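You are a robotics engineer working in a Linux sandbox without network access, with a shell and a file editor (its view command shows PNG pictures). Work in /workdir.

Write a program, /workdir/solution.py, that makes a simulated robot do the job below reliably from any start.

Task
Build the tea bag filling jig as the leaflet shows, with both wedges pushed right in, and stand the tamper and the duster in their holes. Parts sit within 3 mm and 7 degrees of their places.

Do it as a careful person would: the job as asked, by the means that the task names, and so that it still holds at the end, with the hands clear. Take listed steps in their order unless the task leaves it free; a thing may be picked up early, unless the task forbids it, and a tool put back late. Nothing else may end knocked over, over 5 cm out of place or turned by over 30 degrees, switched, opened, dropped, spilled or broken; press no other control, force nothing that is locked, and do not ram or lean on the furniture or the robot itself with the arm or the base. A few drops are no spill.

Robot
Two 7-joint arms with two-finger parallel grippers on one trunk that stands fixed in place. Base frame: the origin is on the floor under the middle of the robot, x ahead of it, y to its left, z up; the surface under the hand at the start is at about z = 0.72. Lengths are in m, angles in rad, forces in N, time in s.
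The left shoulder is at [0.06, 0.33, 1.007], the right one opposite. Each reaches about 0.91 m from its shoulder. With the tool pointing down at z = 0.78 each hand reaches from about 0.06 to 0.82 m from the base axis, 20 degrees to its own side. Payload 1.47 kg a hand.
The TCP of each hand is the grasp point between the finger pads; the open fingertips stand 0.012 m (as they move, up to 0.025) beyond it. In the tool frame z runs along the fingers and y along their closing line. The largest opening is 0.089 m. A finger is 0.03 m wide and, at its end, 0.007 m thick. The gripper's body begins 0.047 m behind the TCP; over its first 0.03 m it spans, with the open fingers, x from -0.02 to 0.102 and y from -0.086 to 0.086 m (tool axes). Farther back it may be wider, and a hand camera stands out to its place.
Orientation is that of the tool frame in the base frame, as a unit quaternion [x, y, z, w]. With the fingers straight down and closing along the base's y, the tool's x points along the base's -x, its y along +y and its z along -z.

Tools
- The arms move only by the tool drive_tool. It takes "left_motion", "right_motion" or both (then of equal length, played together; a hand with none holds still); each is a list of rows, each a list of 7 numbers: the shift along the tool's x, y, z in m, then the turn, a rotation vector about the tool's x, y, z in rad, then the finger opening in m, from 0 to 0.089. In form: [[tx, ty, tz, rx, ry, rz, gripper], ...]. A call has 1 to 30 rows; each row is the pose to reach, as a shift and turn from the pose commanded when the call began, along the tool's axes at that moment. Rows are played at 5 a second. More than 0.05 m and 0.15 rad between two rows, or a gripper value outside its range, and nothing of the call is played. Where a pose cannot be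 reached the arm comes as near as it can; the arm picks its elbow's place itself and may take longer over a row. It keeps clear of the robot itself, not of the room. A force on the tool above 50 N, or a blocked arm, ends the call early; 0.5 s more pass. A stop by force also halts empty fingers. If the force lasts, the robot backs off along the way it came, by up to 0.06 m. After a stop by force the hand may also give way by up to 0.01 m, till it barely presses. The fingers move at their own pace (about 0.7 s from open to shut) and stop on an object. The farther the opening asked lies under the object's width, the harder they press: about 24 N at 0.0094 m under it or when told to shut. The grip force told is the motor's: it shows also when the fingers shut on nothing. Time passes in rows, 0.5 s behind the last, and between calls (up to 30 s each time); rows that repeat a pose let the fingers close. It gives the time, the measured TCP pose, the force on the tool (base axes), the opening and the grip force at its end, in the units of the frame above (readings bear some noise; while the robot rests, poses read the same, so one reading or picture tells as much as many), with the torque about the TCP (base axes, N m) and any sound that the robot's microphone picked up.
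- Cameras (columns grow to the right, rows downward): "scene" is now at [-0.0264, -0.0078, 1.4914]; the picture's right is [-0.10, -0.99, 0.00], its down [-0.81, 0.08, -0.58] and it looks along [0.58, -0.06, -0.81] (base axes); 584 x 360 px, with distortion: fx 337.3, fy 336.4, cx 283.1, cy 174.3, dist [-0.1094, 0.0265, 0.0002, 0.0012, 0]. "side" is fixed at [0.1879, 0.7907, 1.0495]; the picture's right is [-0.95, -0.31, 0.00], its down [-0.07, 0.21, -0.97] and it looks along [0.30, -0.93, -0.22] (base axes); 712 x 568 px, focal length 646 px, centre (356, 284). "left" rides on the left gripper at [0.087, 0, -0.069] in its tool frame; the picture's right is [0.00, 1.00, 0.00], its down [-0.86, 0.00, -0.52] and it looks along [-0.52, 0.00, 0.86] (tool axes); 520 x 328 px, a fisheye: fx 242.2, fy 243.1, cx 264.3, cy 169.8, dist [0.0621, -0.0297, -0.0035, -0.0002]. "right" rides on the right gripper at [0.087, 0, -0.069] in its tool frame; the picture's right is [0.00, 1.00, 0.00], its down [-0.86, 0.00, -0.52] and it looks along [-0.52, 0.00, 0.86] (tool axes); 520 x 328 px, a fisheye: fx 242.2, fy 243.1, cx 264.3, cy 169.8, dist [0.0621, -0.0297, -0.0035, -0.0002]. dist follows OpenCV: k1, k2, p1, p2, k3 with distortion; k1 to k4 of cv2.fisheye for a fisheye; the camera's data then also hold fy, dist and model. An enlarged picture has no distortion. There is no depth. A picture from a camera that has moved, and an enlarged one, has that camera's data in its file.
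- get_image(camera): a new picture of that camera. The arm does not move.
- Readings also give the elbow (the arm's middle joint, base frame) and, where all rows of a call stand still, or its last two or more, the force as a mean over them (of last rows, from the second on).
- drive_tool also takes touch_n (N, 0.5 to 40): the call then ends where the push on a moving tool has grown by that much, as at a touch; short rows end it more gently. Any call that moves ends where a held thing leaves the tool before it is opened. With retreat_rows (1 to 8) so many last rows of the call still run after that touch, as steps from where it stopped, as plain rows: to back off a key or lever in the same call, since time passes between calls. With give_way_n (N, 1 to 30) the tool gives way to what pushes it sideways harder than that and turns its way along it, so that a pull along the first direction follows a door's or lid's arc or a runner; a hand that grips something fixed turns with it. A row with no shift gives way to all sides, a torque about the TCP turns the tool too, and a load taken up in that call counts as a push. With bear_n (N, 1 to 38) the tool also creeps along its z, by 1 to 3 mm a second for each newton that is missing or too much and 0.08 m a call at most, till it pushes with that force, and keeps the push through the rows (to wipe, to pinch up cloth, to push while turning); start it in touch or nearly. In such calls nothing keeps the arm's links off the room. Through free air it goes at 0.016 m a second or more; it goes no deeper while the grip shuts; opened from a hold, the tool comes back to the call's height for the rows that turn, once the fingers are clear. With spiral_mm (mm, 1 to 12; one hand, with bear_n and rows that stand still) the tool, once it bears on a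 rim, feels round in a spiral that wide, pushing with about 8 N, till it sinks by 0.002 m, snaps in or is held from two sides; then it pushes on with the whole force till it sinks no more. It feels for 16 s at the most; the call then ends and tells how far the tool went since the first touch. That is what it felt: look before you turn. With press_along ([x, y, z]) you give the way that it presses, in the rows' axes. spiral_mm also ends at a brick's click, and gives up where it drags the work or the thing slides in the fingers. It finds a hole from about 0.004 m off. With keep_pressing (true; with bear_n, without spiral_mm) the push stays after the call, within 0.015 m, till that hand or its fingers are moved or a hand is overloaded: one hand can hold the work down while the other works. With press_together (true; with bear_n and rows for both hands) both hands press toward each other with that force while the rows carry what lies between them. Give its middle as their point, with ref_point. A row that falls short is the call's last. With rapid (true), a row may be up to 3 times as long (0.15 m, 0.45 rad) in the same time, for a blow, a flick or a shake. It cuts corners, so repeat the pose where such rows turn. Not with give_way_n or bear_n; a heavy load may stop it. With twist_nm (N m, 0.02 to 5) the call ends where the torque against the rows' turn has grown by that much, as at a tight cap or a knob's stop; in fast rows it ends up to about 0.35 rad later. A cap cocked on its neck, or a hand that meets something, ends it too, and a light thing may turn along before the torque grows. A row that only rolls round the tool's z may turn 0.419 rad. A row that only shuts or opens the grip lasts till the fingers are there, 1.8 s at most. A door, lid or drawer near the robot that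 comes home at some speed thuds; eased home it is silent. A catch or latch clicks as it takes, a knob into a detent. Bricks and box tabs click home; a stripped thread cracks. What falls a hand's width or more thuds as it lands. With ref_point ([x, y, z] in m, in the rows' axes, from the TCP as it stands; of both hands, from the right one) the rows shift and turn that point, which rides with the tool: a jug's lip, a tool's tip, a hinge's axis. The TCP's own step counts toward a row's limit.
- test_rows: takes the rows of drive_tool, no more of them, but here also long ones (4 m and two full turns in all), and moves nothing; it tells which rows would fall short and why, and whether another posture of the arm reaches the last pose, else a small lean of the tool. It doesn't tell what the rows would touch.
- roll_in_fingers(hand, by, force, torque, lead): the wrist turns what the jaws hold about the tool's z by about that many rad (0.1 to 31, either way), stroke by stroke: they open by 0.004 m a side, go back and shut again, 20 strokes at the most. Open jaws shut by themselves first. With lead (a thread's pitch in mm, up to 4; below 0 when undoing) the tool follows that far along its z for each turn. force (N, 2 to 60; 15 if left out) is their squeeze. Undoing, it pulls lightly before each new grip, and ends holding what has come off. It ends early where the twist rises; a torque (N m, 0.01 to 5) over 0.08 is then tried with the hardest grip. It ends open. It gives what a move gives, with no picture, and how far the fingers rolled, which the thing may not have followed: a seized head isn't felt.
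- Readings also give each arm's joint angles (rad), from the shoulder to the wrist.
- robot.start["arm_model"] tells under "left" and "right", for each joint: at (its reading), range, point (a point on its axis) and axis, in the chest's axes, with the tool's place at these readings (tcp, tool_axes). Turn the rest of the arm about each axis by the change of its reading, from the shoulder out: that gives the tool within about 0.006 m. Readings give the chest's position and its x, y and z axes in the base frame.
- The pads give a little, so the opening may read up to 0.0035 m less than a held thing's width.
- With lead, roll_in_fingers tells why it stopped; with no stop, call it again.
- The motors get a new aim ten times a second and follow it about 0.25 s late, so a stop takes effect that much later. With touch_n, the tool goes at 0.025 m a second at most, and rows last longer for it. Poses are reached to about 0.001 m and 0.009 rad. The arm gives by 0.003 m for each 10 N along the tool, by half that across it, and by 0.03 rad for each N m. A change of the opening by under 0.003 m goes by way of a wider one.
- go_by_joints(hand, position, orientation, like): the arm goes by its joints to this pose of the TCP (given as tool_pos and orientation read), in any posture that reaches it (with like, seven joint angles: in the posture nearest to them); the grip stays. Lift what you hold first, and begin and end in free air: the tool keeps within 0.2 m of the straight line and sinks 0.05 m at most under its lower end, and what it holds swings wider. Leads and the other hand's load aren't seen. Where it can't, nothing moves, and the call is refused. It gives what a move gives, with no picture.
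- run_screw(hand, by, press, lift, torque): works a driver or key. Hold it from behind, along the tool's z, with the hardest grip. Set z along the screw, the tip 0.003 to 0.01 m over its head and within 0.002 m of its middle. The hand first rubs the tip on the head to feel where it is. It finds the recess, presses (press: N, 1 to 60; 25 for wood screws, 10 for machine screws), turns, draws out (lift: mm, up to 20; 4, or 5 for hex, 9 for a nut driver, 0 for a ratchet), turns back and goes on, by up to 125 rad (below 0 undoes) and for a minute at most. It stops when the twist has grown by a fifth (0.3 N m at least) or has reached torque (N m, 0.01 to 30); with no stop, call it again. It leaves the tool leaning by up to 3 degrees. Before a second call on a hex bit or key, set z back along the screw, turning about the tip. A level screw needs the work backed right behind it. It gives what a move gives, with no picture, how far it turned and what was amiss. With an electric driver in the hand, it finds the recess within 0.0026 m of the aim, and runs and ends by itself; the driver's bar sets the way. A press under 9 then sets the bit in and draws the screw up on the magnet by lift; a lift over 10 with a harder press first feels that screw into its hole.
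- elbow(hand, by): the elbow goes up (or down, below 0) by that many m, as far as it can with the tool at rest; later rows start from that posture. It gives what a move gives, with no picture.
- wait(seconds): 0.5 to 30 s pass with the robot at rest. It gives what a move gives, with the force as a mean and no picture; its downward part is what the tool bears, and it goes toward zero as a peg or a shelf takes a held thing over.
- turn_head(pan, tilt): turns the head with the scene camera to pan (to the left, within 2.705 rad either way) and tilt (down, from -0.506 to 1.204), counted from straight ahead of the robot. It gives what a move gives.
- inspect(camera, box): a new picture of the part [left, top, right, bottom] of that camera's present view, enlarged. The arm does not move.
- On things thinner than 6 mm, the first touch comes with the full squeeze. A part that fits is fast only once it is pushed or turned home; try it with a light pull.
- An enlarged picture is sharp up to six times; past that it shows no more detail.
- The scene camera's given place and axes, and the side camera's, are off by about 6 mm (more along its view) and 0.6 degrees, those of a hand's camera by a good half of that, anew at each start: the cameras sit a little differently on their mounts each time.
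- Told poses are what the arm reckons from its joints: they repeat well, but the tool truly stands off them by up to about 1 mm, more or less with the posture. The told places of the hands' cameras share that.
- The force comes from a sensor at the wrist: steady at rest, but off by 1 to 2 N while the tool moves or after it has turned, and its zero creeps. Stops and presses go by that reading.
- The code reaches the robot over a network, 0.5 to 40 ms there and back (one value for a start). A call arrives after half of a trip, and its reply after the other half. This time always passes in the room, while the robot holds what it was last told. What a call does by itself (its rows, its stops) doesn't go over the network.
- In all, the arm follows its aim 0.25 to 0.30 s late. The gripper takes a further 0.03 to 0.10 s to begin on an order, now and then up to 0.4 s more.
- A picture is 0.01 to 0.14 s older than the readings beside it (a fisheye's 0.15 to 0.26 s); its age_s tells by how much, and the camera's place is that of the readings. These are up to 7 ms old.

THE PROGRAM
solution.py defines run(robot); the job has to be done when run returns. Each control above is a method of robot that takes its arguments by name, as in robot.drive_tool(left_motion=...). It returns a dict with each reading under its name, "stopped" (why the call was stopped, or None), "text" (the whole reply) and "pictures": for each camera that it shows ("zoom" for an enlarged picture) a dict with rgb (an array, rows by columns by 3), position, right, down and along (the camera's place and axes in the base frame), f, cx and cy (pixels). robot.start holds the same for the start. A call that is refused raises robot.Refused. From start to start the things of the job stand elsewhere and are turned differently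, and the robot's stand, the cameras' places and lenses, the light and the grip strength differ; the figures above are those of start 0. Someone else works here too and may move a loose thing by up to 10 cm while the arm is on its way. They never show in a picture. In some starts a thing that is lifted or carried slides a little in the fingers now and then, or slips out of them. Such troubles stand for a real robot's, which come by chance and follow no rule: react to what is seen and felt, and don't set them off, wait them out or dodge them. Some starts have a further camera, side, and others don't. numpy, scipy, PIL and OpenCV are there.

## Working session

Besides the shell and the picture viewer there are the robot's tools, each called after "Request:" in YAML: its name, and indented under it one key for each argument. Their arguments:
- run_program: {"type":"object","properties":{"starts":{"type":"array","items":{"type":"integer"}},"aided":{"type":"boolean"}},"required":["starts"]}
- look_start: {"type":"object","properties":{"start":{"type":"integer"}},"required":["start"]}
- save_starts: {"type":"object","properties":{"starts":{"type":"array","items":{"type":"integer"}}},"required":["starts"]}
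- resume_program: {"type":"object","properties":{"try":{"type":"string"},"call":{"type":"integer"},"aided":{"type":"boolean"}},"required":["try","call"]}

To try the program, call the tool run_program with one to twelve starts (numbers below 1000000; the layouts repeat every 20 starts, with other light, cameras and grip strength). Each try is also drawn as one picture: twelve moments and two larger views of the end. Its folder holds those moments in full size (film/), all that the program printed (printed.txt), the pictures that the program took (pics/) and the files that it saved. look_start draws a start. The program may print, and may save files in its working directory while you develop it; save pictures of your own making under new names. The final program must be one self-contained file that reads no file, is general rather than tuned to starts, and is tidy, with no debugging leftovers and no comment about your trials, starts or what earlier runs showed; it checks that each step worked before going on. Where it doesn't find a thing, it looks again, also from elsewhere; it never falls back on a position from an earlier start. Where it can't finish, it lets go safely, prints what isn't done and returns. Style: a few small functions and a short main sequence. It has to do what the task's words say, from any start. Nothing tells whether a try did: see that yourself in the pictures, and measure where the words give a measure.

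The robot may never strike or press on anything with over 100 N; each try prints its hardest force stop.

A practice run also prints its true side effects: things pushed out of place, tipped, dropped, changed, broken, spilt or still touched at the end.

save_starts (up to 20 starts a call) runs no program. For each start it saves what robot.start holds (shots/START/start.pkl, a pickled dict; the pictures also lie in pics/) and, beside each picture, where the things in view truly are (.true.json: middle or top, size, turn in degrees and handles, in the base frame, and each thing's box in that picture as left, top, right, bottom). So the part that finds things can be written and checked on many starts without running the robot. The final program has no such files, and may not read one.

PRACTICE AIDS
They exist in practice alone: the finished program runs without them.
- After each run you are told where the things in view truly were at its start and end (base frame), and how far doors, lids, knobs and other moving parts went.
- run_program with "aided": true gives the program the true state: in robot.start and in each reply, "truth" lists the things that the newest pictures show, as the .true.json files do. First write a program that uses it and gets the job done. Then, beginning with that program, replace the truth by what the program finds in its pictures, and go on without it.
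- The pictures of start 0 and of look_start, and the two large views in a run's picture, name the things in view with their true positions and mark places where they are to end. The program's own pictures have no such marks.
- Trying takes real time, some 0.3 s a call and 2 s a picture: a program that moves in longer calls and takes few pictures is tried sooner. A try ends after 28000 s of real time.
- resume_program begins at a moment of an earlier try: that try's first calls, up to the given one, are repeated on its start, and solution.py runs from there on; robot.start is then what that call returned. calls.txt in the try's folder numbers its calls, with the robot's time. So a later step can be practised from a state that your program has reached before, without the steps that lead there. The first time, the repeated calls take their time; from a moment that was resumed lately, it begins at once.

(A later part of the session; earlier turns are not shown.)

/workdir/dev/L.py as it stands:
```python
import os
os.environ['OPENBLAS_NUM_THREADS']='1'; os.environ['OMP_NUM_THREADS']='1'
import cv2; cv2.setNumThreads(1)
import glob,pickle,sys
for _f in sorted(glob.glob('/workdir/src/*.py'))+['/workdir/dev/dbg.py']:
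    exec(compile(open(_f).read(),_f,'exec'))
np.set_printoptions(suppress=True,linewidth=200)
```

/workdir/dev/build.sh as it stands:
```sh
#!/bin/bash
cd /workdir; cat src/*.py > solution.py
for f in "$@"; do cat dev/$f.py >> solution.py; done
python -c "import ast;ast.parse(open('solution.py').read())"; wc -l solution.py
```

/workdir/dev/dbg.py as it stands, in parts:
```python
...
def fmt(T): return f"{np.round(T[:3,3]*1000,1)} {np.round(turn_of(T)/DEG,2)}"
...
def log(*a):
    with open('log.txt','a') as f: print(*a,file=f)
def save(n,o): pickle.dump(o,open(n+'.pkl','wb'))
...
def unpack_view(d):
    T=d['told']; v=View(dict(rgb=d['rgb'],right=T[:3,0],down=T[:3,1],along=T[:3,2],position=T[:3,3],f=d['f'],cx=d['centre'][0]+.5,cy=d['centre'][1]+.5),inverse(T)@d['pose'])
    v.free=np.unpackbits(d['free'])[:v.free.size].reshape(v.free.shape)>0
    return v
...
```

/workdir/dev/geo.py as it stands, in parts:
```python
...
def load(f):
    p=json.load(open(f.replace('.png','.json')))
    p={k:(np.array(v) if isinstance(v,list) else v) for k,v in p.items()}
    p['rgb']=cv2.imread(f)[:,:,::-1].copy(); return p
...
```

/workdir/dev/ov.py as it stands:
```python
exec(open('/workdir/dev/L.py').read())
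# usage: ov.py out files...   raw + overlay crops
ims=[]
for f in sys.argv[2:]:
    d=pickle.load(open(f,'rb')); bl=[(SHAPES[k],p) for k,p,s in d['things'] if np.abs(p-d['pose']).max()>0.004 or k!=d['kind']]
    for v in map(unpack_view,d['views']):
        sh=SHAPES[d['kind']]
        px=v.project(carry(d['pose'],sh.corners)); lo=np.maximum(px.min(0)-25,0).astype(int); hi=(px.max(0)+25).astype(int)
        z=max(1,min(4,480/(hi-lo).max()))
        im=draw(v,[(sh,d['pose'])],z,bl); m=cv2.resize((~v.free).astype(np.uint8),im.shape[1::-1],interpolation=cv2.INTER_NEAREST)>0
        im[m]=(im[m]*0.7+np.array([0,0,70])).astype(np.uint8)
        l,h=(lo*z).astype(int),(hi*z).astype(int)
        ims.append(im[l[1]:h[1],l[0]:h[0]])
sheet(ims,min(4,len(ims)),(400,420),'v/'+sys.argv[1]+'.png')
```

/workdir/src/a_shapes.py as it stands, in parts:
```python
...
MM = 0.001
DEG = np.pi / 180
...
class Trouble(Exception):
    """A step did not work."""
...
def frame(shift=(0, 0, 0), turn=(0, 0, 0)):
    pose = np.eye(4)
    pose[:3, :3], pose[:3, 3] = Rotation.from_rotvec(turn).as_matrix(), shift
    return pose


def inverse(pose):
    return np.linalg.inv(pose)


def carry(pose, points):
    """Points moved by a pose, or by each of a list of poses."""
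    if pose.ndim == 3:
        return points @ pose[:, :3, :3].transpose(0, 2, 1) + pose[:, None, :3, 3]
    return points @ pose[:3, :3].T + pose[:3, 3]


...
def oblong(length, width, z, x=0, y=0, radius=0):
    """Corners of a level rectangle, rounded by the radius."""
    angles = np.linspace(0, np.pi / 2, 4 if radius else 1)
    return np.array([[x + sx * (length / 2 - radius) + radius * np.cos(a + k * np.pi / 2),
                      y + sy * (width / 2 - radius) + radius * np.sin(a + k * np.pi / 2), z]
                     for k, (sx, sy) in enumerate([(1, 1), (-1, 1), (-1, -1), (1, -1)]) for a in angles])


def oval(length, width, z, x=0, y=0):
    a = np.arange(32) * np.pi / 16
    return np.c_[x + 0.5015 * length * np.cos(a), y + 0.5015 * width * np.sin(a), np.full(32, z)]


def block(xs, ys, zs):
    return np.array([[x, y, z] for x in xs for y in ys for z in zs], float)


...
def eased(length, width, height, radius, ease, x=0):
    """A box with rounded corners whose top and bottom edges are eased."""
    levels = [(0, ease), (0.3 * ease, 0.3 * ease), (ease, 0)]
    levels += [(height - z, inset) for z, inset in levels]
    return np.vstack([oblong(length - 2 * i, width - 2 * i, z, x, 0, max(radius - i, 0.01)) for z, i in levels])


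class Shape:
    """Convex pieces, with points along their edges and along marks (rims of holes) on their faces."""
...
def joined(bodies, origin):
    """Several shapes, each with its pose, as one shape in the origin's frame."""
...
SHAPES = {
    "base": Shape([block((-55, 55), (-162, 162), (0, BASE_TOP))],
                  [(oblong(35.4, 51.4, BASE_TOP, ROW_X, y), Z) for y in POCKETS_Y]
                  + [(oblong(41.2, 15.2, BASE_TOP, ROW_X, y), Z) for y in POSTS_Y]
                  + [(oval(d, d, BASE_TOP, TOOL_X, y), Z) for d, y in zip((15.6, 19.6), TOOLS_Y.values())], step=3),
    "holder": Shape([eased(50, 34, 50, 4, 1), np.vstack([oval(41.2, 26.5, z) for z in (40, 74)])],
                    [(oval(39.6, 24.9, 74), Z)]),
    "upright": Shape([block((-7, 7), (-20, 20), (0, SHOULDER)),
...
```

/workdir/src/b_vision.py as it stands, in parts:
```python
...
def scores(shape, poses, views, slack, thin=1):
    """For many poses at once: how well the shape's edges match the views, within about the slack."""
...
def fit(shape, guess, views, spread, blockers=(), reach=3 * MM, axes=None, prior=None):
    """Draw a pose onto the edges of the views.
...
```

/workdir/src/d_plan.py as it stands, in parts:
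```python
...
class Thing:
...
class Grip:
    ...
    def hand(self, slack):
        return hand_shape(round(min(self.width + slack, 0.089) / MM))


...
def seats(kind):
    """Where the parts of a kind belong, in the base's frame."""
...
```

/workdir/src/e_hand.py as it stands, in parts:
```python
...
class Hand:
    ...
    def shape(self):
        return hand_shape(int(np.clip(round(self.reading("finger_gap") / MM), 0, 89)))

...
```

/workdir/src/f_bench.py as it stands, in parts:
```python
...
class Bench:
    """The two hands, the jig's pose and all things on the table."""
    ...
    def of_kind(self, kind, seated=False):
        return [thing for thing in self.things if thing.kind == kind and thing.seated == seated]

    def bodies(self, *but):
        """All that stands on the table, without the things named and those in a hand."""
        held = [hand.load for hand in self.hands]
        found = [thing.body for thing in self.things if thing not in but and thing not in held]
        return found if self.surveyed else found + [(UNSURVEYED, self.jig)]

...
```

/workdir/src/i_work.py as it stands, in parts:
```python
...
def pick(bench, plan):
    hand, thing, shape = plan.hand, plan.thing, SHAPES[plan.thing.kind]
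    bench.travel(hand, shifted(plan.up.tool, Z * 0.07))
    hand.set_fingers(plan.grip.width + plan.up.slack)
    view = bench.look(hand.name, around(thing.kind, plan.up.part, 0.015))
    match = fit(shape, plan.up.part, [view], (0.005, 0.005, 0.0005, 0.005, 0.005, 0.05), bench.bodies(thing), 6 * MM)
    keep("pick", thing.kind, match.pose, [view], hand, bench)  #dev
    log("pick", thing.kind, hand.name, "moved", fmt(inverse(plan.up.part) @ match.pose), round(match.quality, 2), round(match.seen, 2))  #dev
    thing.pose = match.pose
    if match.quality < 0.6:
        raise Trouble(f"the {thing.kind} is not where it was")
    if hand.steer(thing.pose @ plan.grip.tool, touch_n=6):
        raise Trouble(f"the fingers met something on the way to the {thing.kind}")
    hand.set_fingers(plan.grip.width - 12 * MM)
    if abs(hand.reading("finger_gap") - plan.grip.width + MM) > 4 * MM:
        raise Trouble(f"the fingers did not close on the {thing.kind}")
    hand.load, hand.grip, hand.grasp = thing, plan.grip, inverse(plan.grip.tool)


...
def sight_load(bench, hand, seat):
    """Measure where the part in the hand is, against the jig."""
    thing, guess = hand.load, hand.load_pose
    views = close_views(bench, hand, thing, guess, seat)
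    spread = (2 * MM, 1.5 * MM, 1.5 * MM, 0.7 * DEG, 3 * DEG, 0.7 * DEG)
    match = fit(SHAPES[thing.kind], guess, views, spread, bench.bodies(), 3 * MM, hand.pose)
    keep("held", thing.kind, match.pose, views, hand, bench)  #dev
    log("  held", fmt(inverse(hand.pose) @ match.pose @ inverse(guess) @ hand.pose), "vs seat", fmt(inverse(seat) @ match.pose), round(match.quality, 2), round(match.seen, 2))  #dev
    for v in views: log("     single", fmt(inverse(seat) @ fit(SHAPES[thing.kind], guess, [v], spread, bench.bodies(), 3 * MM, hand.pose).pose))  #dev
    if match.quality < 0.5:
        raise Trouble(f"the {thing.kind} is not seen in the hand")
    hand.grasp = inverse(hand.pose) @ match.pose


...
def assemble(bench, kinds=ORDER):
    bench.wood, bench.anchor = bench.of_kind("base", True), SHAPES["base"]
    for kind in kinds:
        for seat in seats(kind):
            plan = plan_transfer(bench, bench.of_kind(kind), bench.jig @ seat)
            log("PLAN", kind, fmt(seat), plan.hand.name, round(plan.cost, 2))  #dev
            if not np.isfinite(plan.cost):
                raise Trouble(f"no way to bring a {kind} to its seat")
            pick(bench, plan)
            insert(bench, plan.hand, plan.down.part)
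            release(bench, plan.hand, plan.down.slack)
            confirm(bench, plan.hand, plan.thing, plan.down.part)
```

View /workdir/v/a.png

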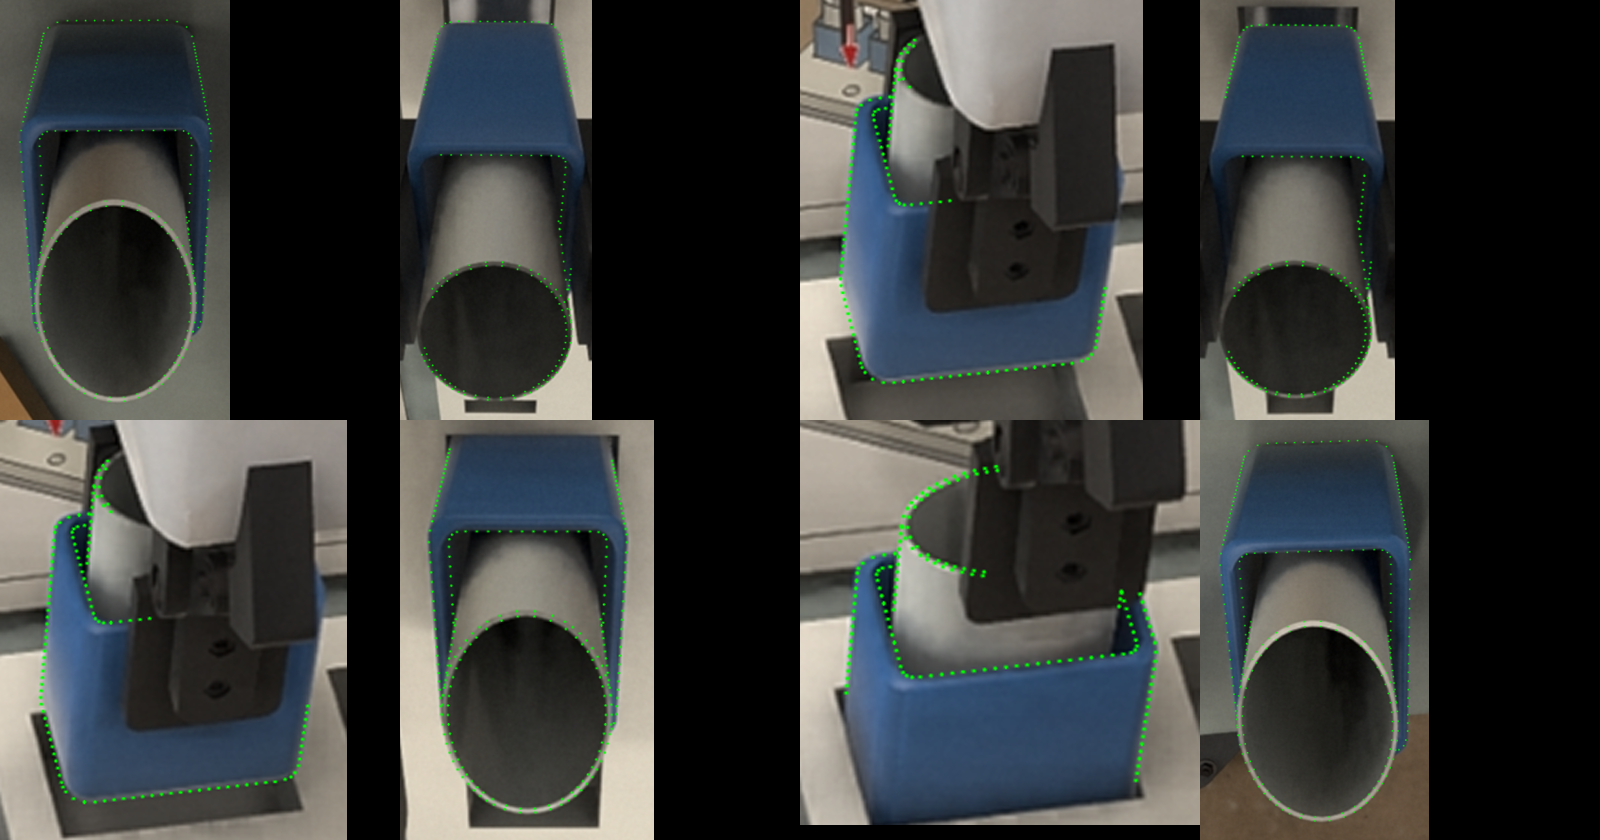

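```bash
cd /workdir; python - <<'E'
import re
p='src/a_shapes.py'; s=open(p).read()
s=s.replace('''    "holder": Shape([eased(50, 34, 50, 4, 1), np.vstack([oval(41.2, 26.5, z) for z in (40, 74)])],
                    [(oval(39.6, 24.9, 74), Z)]),''','''    "holder": Shape([eased(50, 34, 50.2, 5, 0.8), np.vstack([oval(41.2, 26.7, z) for z in (40, 73.8)])],
                    [(oval(39.4, 24.9, 73.8), Z), (oblong(43, 29, 50.2, radius=2), Z)]),''')
open(p,'w').write(s)
p='src/b_vision.py'; s=open(p).read()
s=s.rstrip('\n')+'''


def search(shape, poses, views, spread, blockers, slack, axes=None, tries=3):
    """The best fit that starts from the first pose or from one of the most promising others."""
    marks, corners = scores(shape, poses, views, slack), carry(poses, block(*np.c_[shape.low, shape.high]))
    matches, index = [], 0
    while len(matches) <= tries and marks[index] > -1:
        matches.append(fit(shape, poses[index], views, spread, blockers, 2 * slack, axes))
        for pose in (poses[index], matches[-1].pose):
            marks[np.abs(corners - carry(pose, block(*np.c_[shape.low, shape.high]))).max(axis=(1, 2)) < slack] = -1
        index = marks.argmax()
    matches[0].quality += 0.03
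    return max(matches, key=lambda match: match.quality)
'''
open(p,'w').write(s)
p='src/i_work.py'; s=open(p).read()
s=s.replace('''    match = fit(SHAPES[thing.kind], guess, views, spread, bench.bodies(), 3 * MM, hand.pose)
''','''    steps = np.array([0, -1, 1, -2, 2, -3, 3, -4, 4, -5, 5])
    slides = np.array([frame((x, 0, z), Y * turn) for x, z, turn in product(steps * 2 * MM, steps * 2 * MM, steps * 2 * DEG)])
    match = search(SHAPES[thing.kind], hand.pose @ slides @ hand.grasp, views, spread, bench.bodies(), 1.5 * MM, hand.pose)
''')
s=s.replace("if match.quality < 0.5:\n        raise Trouble(f\"the {thing.kind} is not seen","if match.quality < 0.3:\n        raise Trouble(f\"the {thing.kind} is not seen")
s=s.replace('''    if match.quality < 0.6:
        raise Trouble(f"the {thing.kind} is not where''','''    if match.quality < 0.45:
        raise Trouble(f"the {thing.kind} is not where''')
s=s.replace('''    for v in views: log("     single", fmt(inverse(seat) @ fit(SHAPES[thing.kind], guess, [v], spread, bench.bodies(), 3 * MM, hand.pose).pose))  #dev''',
'''    log("     single", *(fmt(inverse(match.pose) @ fit(SHAPES[thing.kind], match.pose, [v], spread, bench.bodies(), 2 * MM, hand.pose).pose) for v in views))  #dev''')
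s=s.replace('''            log("PLAN", kind,''','''            snapshot(bench, kind)  #dev
            log("PLAN", kind,''')
s=s.replace('''        for seat in seats(kind):
''','''        for seat in seats(kind)[len(bench.of_kind(kind, True)):]:
''')
s=s.replace('''    bench.wood, bench.anchor = bench.of_kind("base", True), SHAPES["base"]
''','''    bench.wood = [t for t in bench.things if t.seated and t.kind in ("base", "upright", "bar")]
    bench.anchor = joined([t.body for t in bench.wood], bench.jig)
''')
open(p,'w').write(s)
E
cat >> dev/dbg.py <<'E'
def snapshot(bench,tag):
    n=bench.robot.n
    save(f's{n:03d}_{tag}',dict(n=n,start={k:(v if k!='pictures' else {c:{a:(b if a!='rgb' else np.zeros((*b.shape[:2],0))) for a,b in p.items()} for c,p in v.items()}) for k,v in bench.robot.start.items() if k!='truth'},
        readings={k:v for k,v in bench.readings.items() if k not in('pictures','arm_model','truth')},jig=bench.jig,mounts=bench.mounts,head=bench.head,
        things=[(t.kind,t.pose,t.seated) for t in bench.things],hands=[(h.aim,h.opening,h.parked) for h in bench.hands]))
def restore(robot,d):
    robot.start=d['start']; robot.n=d['n']; b=Bench(robot); b.readings.update(d['readings'])
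    b.jig,b.mounts,b.head,b.surveyed=d['jig'],d['mounts'],d['head'],True
    b.things=[Thing(*t) for t in d['things']]
    for h,v in zip(b.hands,d['hands']): h.aim,h.opening,h.parked=v
    return b
E
cat > dev/t13.py <<'E'
exec(open('/workdir/dev/L.py').read())
d=pickle.load(open('runs/012_start3/k006_held_holder.pkl','rb')); views=[unpack_view(v) for v in d['views']]
bl=[(SHAPES[k],p) for k,p,s in d['things']]
steps = np.array([0, -1, 1, -2, 2, -3, 3, -4, 4, -5, 5])
slides = np.array([frame((x, 0, z), Y * turn) for x, z, turn in product(steps * 2 * MM, steps * 2 * MM, steps * 2 * DEG)])
t=time.time()
m=search(SHAPES['holder'],d['tool']@slides@inverse(d['tool'])@d['pose'],views,(2 * MM, 1.5 * MM, 1.5 * MM, 0.7 * DEG, 3 * DEG, 0.7 * DEG),bl,1.5*MM,d['tool'])
print(m.quality,fmt(inverse(d['pose'])@m.pose),time.time()-t)
E
python dev/t13.py; dev/build.sh dbg x_run
```

```text
0.7408732824944864 [-0.3 -0.4 -3.2] [-0.41  0.48  0.01] 0.7815463542938232
1291 solution.py
```

Request:
run_program:
  starts: [3,1,5,6]

```text
start 3: the program ran to its end; ended at 272 s after 177 calls; force stops 0; side effects: none; picture: runs/013_start3/film.png
truly, at the start (base frame, m): jig base middle [0.59, -0.115, 0.732], turned -90.0 degrees; bag holder middle [0.391, -0.246, 0.757], turned -99.0 degrees; bag holder middle [0.404, -0.326, 0.757], turned -5.0 degrees; bag holder middle [0.496, -0.516, 0.757], turned 34.0 degrees; bag holder middle [0.553, -0.41, 0.757], turned -25.0 degrees; upright middle [0.396, -0.09, 0.783], turned -165.0 degrees; upright middle [0.461, -0.437, 0.783], turned 15.0 degrees; funnel bar middle [0.486, -0.178, 0.726], turned -91.0 degrees; locking wedge middle [0.408, 0.065, 0.729], turned 38.0 degrees; locking wedge middle [0.417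, 0.2, 0.729], turned -145.0 degrees; leaf funnel middle [0.505, 0.225, 0.757], turned -8.0 degrees; leaf funnel middle [0.491, 0.132, 0.757], turned -27.0 degrees; leaf funnel middle [0.413, 0.301, 0.757], turned -95.0 degrees; leaf funnel middle [0.605, 0.099, 0.761], turned -88.0 degrees; leaf tamper middle [0.632, -0.445, 0.771], turned -90.0 degrees; leaf duster middle [0.632, -0.5, 0.772], turned -90.0 degrees
truly, at the end (base frame, m): jig base middle [0.59, -0.115, 0.732], turned -90.0 degrees; bag holder middle [0.61, -0.146, 0.765], turned -90.0 degrees; bag holder middle [0.61, -0.083, 0.765], turned -90.0 degrees; bag holder middle [0.611, -0.022, 0.765], turned -90.0 degrees; bag holder middle [0.61, -0.208, 0.765], turned -89.0 degrees; upright middle [0.61, 0.025, 0.791], turned -90.0 degrees; upright middle [0.61, -0.255, 0.791], turned -89.0 degrees; funnel bar middle [0.487, -0.178, 0.726], turned -91.0 degrees; locking wedge middle [0.408, 0.065, 0.729], turned 38.0 degrees; locking wedge middle [0.417, 0.2, 0.729], turned -145.0 degrees; leaf funnel middle [0.505, 0.225, 0.757], turned -8.0 degrees; leaf funnel middle [0.491, 0.132, 0.757], turned -27.0 degrees; leaf funnel middle [0.413, 0.301, 0.757], turned -95.0 degrees; leaf funnel middle [0.605, 0.099, 0.761], turned -88.0 degrees; leaf tamper middle [0.632, -0.445, 0.771], turned -90.0 degrees; leaf duster middle [0.632, -0.5, 0.772], turned -90.0 degrees
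TROUBLE the right hand was stopped on its way: stopped in row 4 (right hand): the held thing left the tool; the commanded pose is now the measured one
real 316

start 1: the program ran to its end; ended at 108 s after 68 calls; force stops 0; side effects: tf holder3 is still touched; picture: runs/013_start1/film.png
truly, at the start (base frame, m): jig base middle [0.59, -0.115, 0.732], turned -90.0 degrees; bag holder middle [0.536, -0.408, 0.757], turned -1.0 degrees; bag holder middle [0.424, -0.454, 0.757], turned 93.0 degrees; bag holder middle [0.409, -0.114, 0.757], turned 93.0 degrees; bag holder middle [0.523, -0.479, 0.757], turned -123.0 degrees; upright middle [0.438, -0.356, 0.783], turned 117.0 degrees; upright middle [0.387, -0.269, 0.783], turned -163.0 degrees; funnel bar middle [0.481, -0.129, 0.726], turned -92.0 degrees; locking wedge middle [0.416, 0.158, 0.729], turned 177.0 degrees; locking wedge middle [0.431, 0.26, 0.729], turned -24.0 degrees; leaf funnel middle [0.613, 0.096, 0.757], turned -66.0 degrees; leaf funnel middle [0.522, 0.107, 0.757], turned 163.0 degrees; leaf funnel middle [0.397, 0.021, 0.757], turned -156.0 degrees; leaf funnel middle [0.6, 0.309, 0.757], turned 172.0 degrees; leaf tamper middle [0.619, -0.463, 0.771], turned -90.0 degrees; leaf duster middle [0.619, -0.518, 0.772], turned -90.0 degrees
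truly, at the end (base frame, m): jig base middle [0.59, -0.115, 0.732], turned -90.0 degrees; bag holder middle [0.536, -0.408, 0.757], turned -1.0 degrees; bag holder middle [0.424, -0.454, 0.757], turned 93.0 degrees; bag holder middle [0.409, -0.114, 0.757], turned 93.0 degrees; bag holder middle [0.612, -0.208, 0.783], turned 90.0 degrees; upright middle [0.438, -0.356, 0.783], turned 117.0 degrees; upright middle [0.387, -0.269, 0.783], turned -163.0 degrees; funnel bar middle [0.481, -0.129, 0.726], turned -92.0 degrees; locking wedge middle [0.416, 0.158, 0.729], turned 177.0 degrees; locking wedge middle [0.431, 0.26, 0.729], turned -24.0 degrees; leaf funnel middle [0.613, 0.096, 0.757], turned -66.0 degrees; leaf funnel middle [0.522, 0.107, 0.757], turned 163.0 degrees; leaf funnel middle [0.397, 0.021, 0.757], turned -156.0 degrees; leaf funnel middle [0.6, 0.309, 0.757], turned 172.0 degrees; leaf tamper middle [0.619, -0.463, 0.771], turned -90.0 degrees; leaf duster middle [0.619, -0.518, 0.772], turned -90.0 degrees
TROUBLE the holder does not go in
real 143

start 5: the program crashed; ended at 407 s after 283 calls; force stops 0; side effects: tf funnel0 is still touched; picture: runs/013_start5/film.png
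truly, at the start (base frame, m): jig base middle [0.64, -0.115, 0.732], turned -90.0 degrees; bag holder middle [0.448, -0.252, 0.757], turned -16.0 degrees; bag holder middle [0.441, -0.343, 0.757], turned -88.0 degrees; bag holder middle [0.53, -0.5, 0.757], turned -173.0 degrees; bag holder middle [0.515, -0.388, 0.757], turned 170.0 degrees; upright middle [0.458, -0.097, 0.783], turned -135.0 degrees; upright middle [0.448, -0.187, 0.783], turned -53.0 degrees; funnel bar middle [0.537, -0.138, 0.726], turned -90.0 degrees; locking wedge middle [0.453, 0.111, 0.729], turned 32.0 degrees; locking wedge middle [0.449, 0.166, 0.729], turned -62.0 degrees; leaf funnel middle [0.459, 0.281, 0.757], turned -43.0 degrees; leaf funnel middle [0.556, 0.276, 0.757], turned -66.0 degrees; leaf funnel middle [0.563, 0.163, 0.761], turned -93.0 degrees; leaf funnel middle [0.662, 0.127, 0.757], turned -152.0 degrees; leaf tamper middle [0.636, -0.435, 0.771], turned -107.0 degrees; leaf duster middle [0.62, -0.488, 0.772], turned -107.0 degrees
truly, at the end (base frame, m): jig base middle [0.64, -0.115, 0.732], turned -90.0 degrees; bag holder middle [0.661, -0.022, 0.765], turned -90.0 degrees; bag holder middle [0.66, -0.084, 0.765], turned -90.0 degrees; bag holder middle [0.66, -0.207, 0.765], turned 90.0 degrees; bag holder middle [0.66, -0.145, 0.765], turned 90.0 degrees; upright middle [0.66, -0.255, 0.791], turned 90.0 degrees; upright middle [0.66, 0.025, 0.791], turned 90.0 degrees; funnel bar middle [0.66, -0.115, 0.83], turned -90.0 degrees; locking wedge middle [0.66, 0.036, 0.845], turned 90.0 degrees; locking wedge middle [0.66, -0.27, 0.845], turned -92.0 degrees; leaf funnel middle [0.46, 0.281, 0.797], turned -44.0 degrees; leaf funnel middle [0.556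, 0.276, 0.757], turned -66.0 degrees; leaf funnel middle [0.658, -0.208, 0.83], turned 1.0 degrees; leaf funnel middle [0.662, 0.127, 0.757], turned -152.0 degrees; leaf tamper middle [0.636, -0.435, 0.771], turned -107.0 degrees; leaf duster middle [0.62, -0.488, 0.772], turned -107.0 degrees
Traceback (most recent call last):
  File "solution.py", line 1289, in run
    assemble(bench)
    ~~~~~~~~^^^^^^^
  File "solution.py", line 1178, in assemble
    insert(bench, plan.hand, plan.down.part)
    ~~~~~~^^^^^^^^^^^^^^^^^^^^^^^^^^^^^^^^^^
  File "solution.py", line 1131, in insert
    bench.travel(hand, tool(depth + 3 * MM, 0.02))
    ~~~~~~~~~~~~^^^^^^^^^^^^^^^^^^^^^^^^^^^^^^^^^^
  File "solution.py", line 856, in travel
    self.go(hand, goal)
    ~~~~~~~^^^^^^^^^^^^
  File "solution.py", line 846, in go
    stop = stop or hand.swing(pose, angles)
                   ~~~~~~~~~~^^^^^^^^^^^^^^
  File "solution.py", line 741, in swing
    return self.call("go_by_joints", target, hand=self.name, position=target[:3, 3].tolist(), like=angles.tolist(),
           ~~~~~~~~~^^^^^^^^^^^^^^^^^^^^^^^^^^^^^^^^^^^^^^^^^^^^^^^^^^^^^^^^^^^^^^^^^^^^^^^^^^^^^^^^^^^^^^^^^^^^^^^
  File "solution.py", line 715, in call
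    reply = getattr(self.robot, control)(**arguments)
  File "solution.py", line 1227, in f
    try: r=getattr(s._r,name)(**a)
           ~~~~~~~~~~~~~~~~~~^^^^^
Refused: it found no way there; nothing moved

start 6: the program crashed; ended at 182 s after 110 calls; force stops 0; side effects: tf holder1 is still touched; picture: runs/013_start6/film.png
truly, at the start (base frame, m): jig base middle [0.64, -0.015, 0.732], turned -90.0 degrees; bag holder middle [0.504, -0.247, 0.757], turned -107.0 degrees; bag holder middle [0.503, -0.411, 0.757], turned 58.0 degrees; bag holder middle [0.426, -0.351, 0.757], turned -93.0 degrees; bag holder middle [0.443, -0.206, 0.757], turned -79.0 degrees; upright middle [0.519, -0.325, 0.783], turned -49.0 degrees; upright middle [0.581, -0.386, 0.783], turned 114.0 degrees; funnel bar middle [0.533, -0.019, 0.726], turned -93.0 degrees; locking wedge middle [0.432, 0.142, 0.729], turned 70.0 degrees; locking wedge middle [0.442, 0.355, 0.729], turned 98.0 degrees; leaf funnel middle [0.575, 0.353, 0.761], turned -86.0 degrees; leaf funnel middle [0.5, 0.214, 0.757], turned -120.0 degrees; leaf funnel middle [0.445, 0.016, 0.757], turned 144.0 degrees; leaf funnel middle [0.664, 0.275, 0.761], turned -86.0 degrees; leaf tamper middle [0.664, -0.341, 0.771], turned -97.0 degrees; leaf duster middle [0.657, -0.396, 0.772], turned -97.0 degrees
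truly, at the end (base frame, m): jig base middle [0.64, -0.015, 0.732], turned -90.0 degrees; bag holder middle [0.66, -0.046, 0.765], turned 90.0 degrees; bag holder middle [0.662, 0.011, 1.22], turned 86.0 degrees; bag holder middle [0.661, 0.016, 0.765], turned -90.0 degrees; bag holder middle [0.66, -0.108, 0.765], turned 90.0 degrees; upright middle [0.519, -0.325, 0.783], turned -49.0 degrees; upright middle [0.581, -0.386, 0.783], turned 114.0 degrees; funnel bar middle [0.533, -0.019, 0.726], turned -93.0 degrees; locking wedge middle [0.432, 0.142, 0.729], turned 70.0 degrees; locking wedge middle [0.442, 0.355, 0.729], turned 98.0 degrees; leaf funnel middle [0.575, 0.353, 0.761], turned -86.0 degrees; leaf funnel middle [0.5, 0.214, 0.757], turned -120.0 degrees; leaf funnel middle [0.445, 0.016, 0.757], turned 144.0 degrees; leaf funnel middle [0.664, 0.275, 0.761], turned -86.0 degrees; leaf tamper middle [0.664, -0.341, 0.771], turned -97.0 degrees; leaf duster middle [0.657, -0.396, 0.772], turned -97.0 degrees
Traceback (most recent call last):
  File "solution.py", line 1289, in run
    assemble(bench)
    ~~~~~~~~^^^^^^^
  File "solution.py", line 1178, in assemble
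    insert(bench, plan.hand, plan.down.part)
    ~~~~~~^^^^^^^^^^^^^^^^^^^^^^^^^^^^^^^^^^
  File "solution.py", line 1131, in insert
    bench.travel(hand, tool(depth + 3 * MM, 0.02))
    ~~~~~~~~~~~~^^^^^^^^^^^^^^^^^^^^^^^^^^^^^^^^^^
  File "solution.py", line 856, in travel
    self.go(hand, goal)
    ~~~~~~~^^^^^^^^^^^^
  File "solution.py", line 846, in go
    stop = stop or hand.swing(pose, angles)
                   ~~~~~~~~~~^^^^^^^^^^^^^^
  File "solution.py", line 741, in swing
    return self.call("go_by_joints", target, hand=self.name, position=target[:3, 3].tolist(), like=angles.tolist(),
           ~~~~~~~~~^^^^^^^^^^^^^^^^^^^^^^^^^^^^^^^^^^^^^^^^^^^^^^^^^^^^^^^^^^^^^^^^^^^^^^^^^^^^^^^^^^^^^^^^^^^^^^^
  File "solution.py", line 715, in call
    reply = getattr(self.robot, control)(**arguments)
  File "solution.py", line 1227, in f
    try: r=getattr(s._r,name)(**a)
           ~~~~~~~~~~~~~~~~~~^^^^^
Refused: it found no way there; nothing moved
```

```bash
cd /workdir; cat > dev/lg.sh <<'E'
#!/bin/bash
# compact log: drop joint angles
sed -e 's/ q\[[^]]*\]//' -e 's/the commanded pose is now.*//' -e 's/\.0\([],]\)/\1/g' -e 's/, / /g' -e 's/  */ /g' runs/$1/log.txt | cut -c1-${2:-200}
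E
chmod +x dev/lg.sh; dev/lg.sh 013_start3 | tail -12; echo; dev/lg.sh 013_start1 | sed -n '11,200p' | grep -v "reg "; echo; dev/lg.sh 013_start6 | tail -8;  dev/lg.sh 013_start5 | tail -8
```

```text
 #167 251s r drive [-1.1 0 -50 0 0 0 20] -> [606.1 25.4 891.3] F[0.2 0.3 0.3] g20.3 
 reg right [ 1.5 0. -1. ] [-0.03 0.11 0.05] 0.9 0.09 516
 reg scene [ 0.2 0. -0.1] [-0.02 0.02 -0.04] 0.88 0.35 1452
 seated [ 0.2 -0.6 -1.1] [ 0.42 -0.07 0.28] 0.94 0.8
PLAN bar [ 20. 0. 103.] [ 0. 0. 90.] right 2.48
 #171 257s r drive [-1.3 0 -60 0 0 0 20] -> [606.6 25.2 951.4] F[-0.1 0 0] g20.3 
 #172 263s r go_by -> [485.2 -176.8 814.8] F[1.2 0 0] g20.3 
 #173 264s r drive [0 0 0 0 0 0 63] -> [485.2 -176.9 814.9] F[1.3 -0.1 0.5] g62.4 
pick bar right moved [ 1.3 -0.7 -1.1] [0.01 0.22 0.02] 1.0 0.78
 #175 268s r drive [-0.9 -0.8 70.7 1.1 6.1 1.5 63] {'touch_n': 6} -> [486 -176.5 744.4] F[-0.5 -0.2 0.2] g62.4 
 #176 269s r drive [0 0 0 0 0 0 42] -> [486 -176.6 744.3] F[-0.6 -0.7 0.6] g54.1 
 #177 272s r drive [0.4 -0.1 -100 -0 0 0 42] -> [485.8 -176 844.7] F[-0.6 -0.1 0] g41.6 stopped in row 4 (right hand): the held thing left the tool; 

 #30 45s r go_by -> [493 -394.9 1049.2] F[0.4 -0.3 0.7] g88.8 
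[('base' '[ 0. -0. 0.] [0. 0. 0.]') ('bar' '[-109.1 -13.9 1. ] [-0.24 0.19 88.01]') ('tool rack' '[ 29.4 -324. 0. ] [ 0.07 -0.09 -0.07]') ('funnel rack' '[-25.2 300.5 -0. ] [0.15 0.14 0.19]') ('uprigh
PLAN holder [ 20. -93. 8.] [ 0. 0. 90.] right 0.0
 #33 71s r go_by -> [524.5 -480.9 841] F[1 -0.6 0.8] g88.8 
 #34 73s r drive [0 0 0 0 0 0 50] -> [524.5 -480.9 841.1] F[0.9 -0.5 0.7] g50.0 
pick holder right moved [1.5 0.1 3.9] [-0.3 -0. 2.27] 0.93 0.86
 #36 76s r drive [-1.2 0.4 66.2 6.9 4.2 -37.3 50] {'touch_n': 6} -> [524.5 -481.4 774.4] F[0.2 0.1 0.1] g50.0 
 #37 78s r drive [0 0 0 0 0 0 22] -> [524.4 -481.6 775.5] F[-0.1 0.1 1.9] g34.0 
 #38 79s r drive [0.6 -0.7 -120 0 0 -0 22] -> [524.1 -481.9 894.5] F[0 0 -0.4] g34.0 
 #39 84s r go_by -> [612.4 -207.5 837.8] F[-0.1 0 -0.4] g34.0 
 #40 84s r drive [0 0 20 0 0 -0 22] -> [612.7 -207.5 818.4] F[-0.4 0.2 -0.1] g34.0 
 held [ 0. -0.9 4.4] [-0.13 -0.65 -0.23] vs seat [ 0.9 -1.2 35.2] [ 0.05 -0.73 0.32] 0.75 0.54
 single [ 0.2 -0.1 -0.4] [0.02 0.06 0.1 ] [-0.4 0.1 0. ] [ 0.14 0.58 -0.16]
 #44 88s r drive [0.2 1.3 9.2 0.9 12.7 5.6 22] -> [611.1 -207.8 808.6] F[-0.1 0.2 -0.2] g34.0 
 at [ 0.7 0.3 26.1] [ 0.13 -0.16 -0.17]
 held [ 0.4 1.3 -3.1] [0.23 0.86 0.04] vs seat [-0.5 1.4 29.2] [-0.09 0.7 -0.21] 0.76 0.54
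 single [ 0.1 -0.2 -0. ] [-0.14 -0.05 -0. ] [ 1.4 -0.1 -0.2] [-0.11 -0.72 -0.08]
 #48 91s r drive [-0 -1.4 10.2 -1.6 -12.2 -3.6 22] -> [612.1 -208.5 798.2] F[-0.4 0.3 -0.2] g34.0 
 at [-0.8 0.2 18.9] [-0.09 0.05 0.2 ]
 #49 92s r drive [-0.7 -0.3 21.9 -1.6 -0.9 3.4 22] {'touch_n': 6} -> [612 -207.6 797.2] F[-0.6 0 0.1] g34.0 stopped in row 3 (right hand): the force on the tool changed by as much as was asked; the co
 in [ 0. 0.3 17.9] [-0.09 0.21 -0.21] short 17.9
 #50 93s r drive [0.2 -0.4 -4.1 -1.6 -3.7 -3.6 22] -> [613.4 -207.9 801.4] F[-0.1 0.2 -0.5] g34.0 
 held [-1. -0.3 1.4] [-0.6 0.08 -0.01] vs seat [ 0.7 -0.5 20.7] [0.76 0.21 0.13] 0.74 0.54
 single [-0.7 -0.1 0.7] [-0. -0.08 -0.21] [ 0.2 0.3 -0.1] [ 0.1 -0.2 -0.07]
 #54 96s r drive [0.9 1.2 1.7 13.2 -3.7 2.2 22] -> [611.5 -208.9 799.8] F[-0.1 -0.2 -0.1] g34.0 
 at [-0.2 0.7 19.4] [-0.3 -0.19 0.13]
 #55 97s r drive [-0.2 -0.7 22.4 -5.1 3.4 2.2 22] {'touch_n': 6} -> [611.7 -208.7 799.9] F[-0.7 0.1 0.6] g34.0 stopped in row 2 (right hand): the force on the tool changed by as much as was asked; the
 in [-0. 0.7 19.5] [-0.05 -0.11 0.13] short 19.5
 #56 98s r drive [-0.2 -0.8 -2.5 -0.9 2 2.2 22] -> [613.5 -207.4 802.4] F[-0.2 -0.2 0] g34.0 
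 held [-0.5 0.2 2.8] [0.24 1.11 0.2 ] vs seat [ 0.3 -1. 19.2] [-0.12 1.48 -0.41] 0.73 0.55
 single [-0.7 -0.2 0.8] [-0.25 -0.18 -0.13] [ 0.2 0.2 -0. ] [ 0.1 -0.29 -0.06]
 #60 101s r drive [1.7 0.9 0.2 -2.3 -25.8 -7 22] -> [612.7 -209.1 802.2] F[-0.4 0.5 -0.2] g34.0 
 at [ 0.3 -0.1 19. ] [ 0.11 -0.06 0.24]
 #61 102s r drive [0.9 0.3 22 2.1 1.1 4.2 22] {'touch_n': 6} -> [611.9 -209.9 800.3] F[-0.8 -0.2 0.1] g34.0 stopped in row 3 (right hand): the force on the tool changed by as much as was asked; the co
 in [-0.5 0.7 17.1] [ 0.11 -0.06 0.08] short 17.1
 #62 103s r drive [-0.7 -0.6 -4.9 2 1.1 1.4 22] -> [613.3 -209.7 804.7] F[-0.1 -0.3 -0.4] g34.0 
 held [ 0.1 -0.2 -0.3] [-0.04 0.08 -0.07] vs seat [-0.5 -0.9 21.8] [0.15 0.02 0.15] 0.75 0.55
 single [-0.4 -0.3 0.7] [-0.3 -0.3 -0.04] [ 0.9 0.3 -0.2] [ 0.12 -0.76 -0.06]
 #66 106s r drive [-0.4 1 2.8 2.7 -0.4 2.6 22] -> [612.2 -209.4 802.7] F[-0.1 -0.2 -0.2] g34.0 
 at [-0.4 -0.2 19.6] [-0.41 0.11 -0.34]
 #67 107s r drive [0.3 -0.1 22.6 -7.3 -1.8 -5.8 22] {'touch_n': 6} -> [612 -208.2 800.4] F[-0.8 -0.3 0] g34.0 stopped in row 3 (right hand): the force on the tool changed by as much as was asked; the 
 in [ 0.9 0.5 17.3] [0.15 0.02 0.15] short 17.3
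 #68 108s r drive [0.8 -0.4 -4.7 2.7 -0.4 2.6 22] -> [612.8 -209.5 804.8] F[0.1 -0.3 -0.4] g34.0 

 #103 170s r drive [14 0 78.8 -0 0 -0 40] -> [506.7 -408.7 850.2] F[0 -0.4 -0.2] g40.0 
 #104 172s r drive [0 0 0 0 0 0 50] -> [506.4 -409.7 850.6] F[0.1 -0.4 0] g49.9 
pick holder right moved [-0.7 -0.6 1.9] [-0.19 0.12 0.71] 0.95 0.86
 #106 175s r drive [12.6 -0.9 67.3 -1.4 3 -12.9 50] {'touch_n': 6} -> [505.7 -408.4 782.9] F[0 -0.2 0.2] g49.9 
 #107 176s r drive [0 0 0 0 0 0 22] -> [505.7 -408.3 781.6] F[0 -0.4 0.1] g34.1 
 #108 179s r drive [-30.9 -0.2 -177.3 0 0 0 22] -> [505.2 -407.8 961.3] F[-0.1 0 -1.2] g34.1 
 #109 182s r go_by -> [649.6 5.4 1240.5] F[0.7 0.4 -0.1] g34.1 
 REFUSED go_by_joints it found no way there; nothing moved
 #276 399s r go_by -> [459.4 278.1 907.4] F[0.3 0.2 -0.8] g57.7 
 #277 400s r drive [13.7 -0 37.6 -0 -0 -0 58] -> [459.1 278 867.7] F[0.5 0.5 -0.1] g57.7 
 #278 401s r drive [0 0 0 0 0 0 68] -> [459.2 278.1 868.3] F[0.2 0.1 -0.6] g67.6 
pick funnel right moved [-3.1 -1.5 0.4] [ 0.12 -0.11 -2.08] 0.76 0.88
 #280 405s r drive [26.9 -1.2 64.9 11.3 -3.9 33.7 68] {'touch_n': 6} -> [460.8 275.3 798.1] F[0 -0.1 -0.1] g67.6 
 #281 406s r drive [0 0 0 0 0 0 40] -> [460.8 275.3 798.1] F[-0.1 -0.1 0] g50.7 
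 #282 407s r drive [-13.8 0.1 -37.5 0 -0 0 40] -> [460 274.9 837.9] F[0.1 -0.1 -0.5] g50.7 
 REFUSED go_by_joints it found no way there; nothing moved
```

View /workdir/runs/013_start5/film.png

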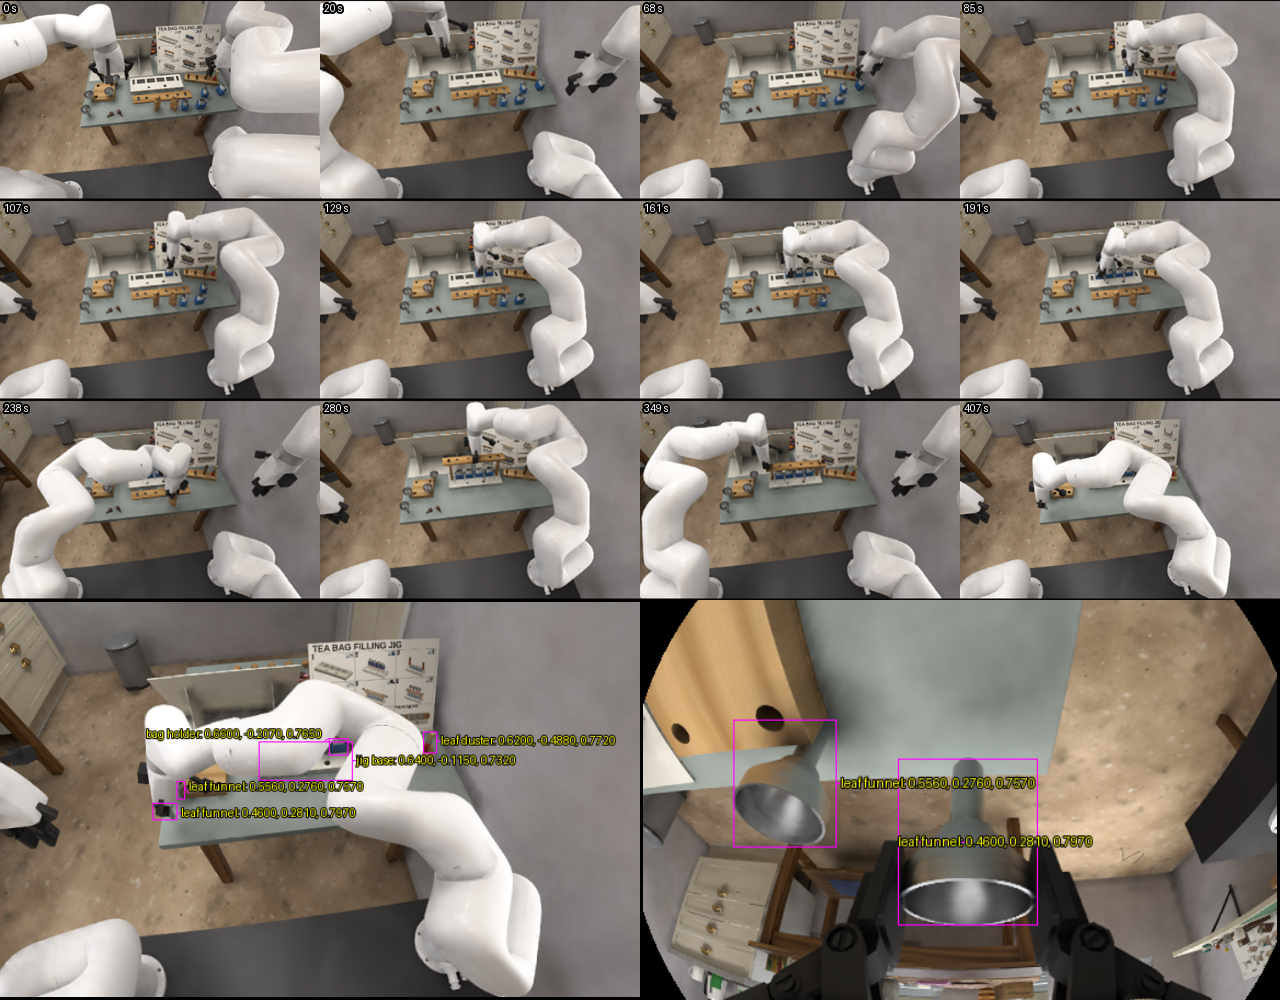

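```bash
cd /workdir; sed -i 's/if np.abs(p-d\[.pose.\]).max()>0.004 or k!=d\[.kind.\]\]/if np.abs(p-d["pose"])[:3,3].max()>0.012 or k!=d["kind"]]/' dev/ov.py; python dev/ov.py a runs/013_start1/k00{1,2,3,4}*.pkl; dev/lg.sh 013_start1 | grep "reg "; ls runs/013_start1/pics | head -50 | tr '\n' ' '
```

```text
 reg right [-3. -0.9 3.4] [-0.5 -0.31 -0.11] 0.95 0.46 388
 reg scene [ 0.3 0.2 -0.1] [ 0.02 0.16 -0. ] 0.9 0.64 1642
 reg right [-2.1 0.1 -0.2] [ 0.23 -0. 0.09] 0.59 0.55 347
 reg scene [ 0.3 0.1 -0.1] [ 0. 0.16 -0.01] 0.9 0.63 1642
 reg right [-2.3 0.3 -0.3] [ 0.19 -0.04 0.07] 0.57 0.54 313
 reg scene [0.2 0.2 0.1] [0.01 0.18 0. ] 0.9 0.62 1642
 reg right [-2.3 -0.1 -0.1] [0.23 0.01 0.1 ] 0.59 0.55 320
 reg scene [0.2 0.2 0.2] [0.01 0.18 0. ] 0.9 0.62 1642
 reg right [-2.4 0.2 -0. ] [ 0.18 -0.03 0.06] 0.59 0.55 332
 reg scene [ 0.3 0.1 -0.1] [ 0. 0.15 -0.01] 0.89 0.62 1642
000_left.json 000_left.png 000_right.json 000_right.png 000_scene.json 000_scene.png 000_side.json 000_side.png 003_zoom.json 003_zoom.png 004_zoom.json 004_zoom.png 005_zoom.json 005_zoom.png 006_zoom.json 006_zoom.png 013_zoom.json 013_zoom.png 014_zoom.json 014_zoom.png 015_zoom.json 015_zoom.png 019_zoom.json 019_zoom.png 022_zoom.json 022_zoom.png 026_zoom.json 026_zoom.png 031_zoom.json 031_zoom.png 034_zoom.json 034_zoom.png 038_zoom.json 038_zoom.png 042_zoom.json 042_zoom.png 051_zoom.json 051_zoom.png 052_zoom.json 052_zoom.png 056_zoom.json 056_zoom.png 057_zoom.json 057_zoom.png 063_zoom.json 063_zoom.png 064_zoom.json 064_zoom.png 069_zoom.json 069_zoom.png 
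```

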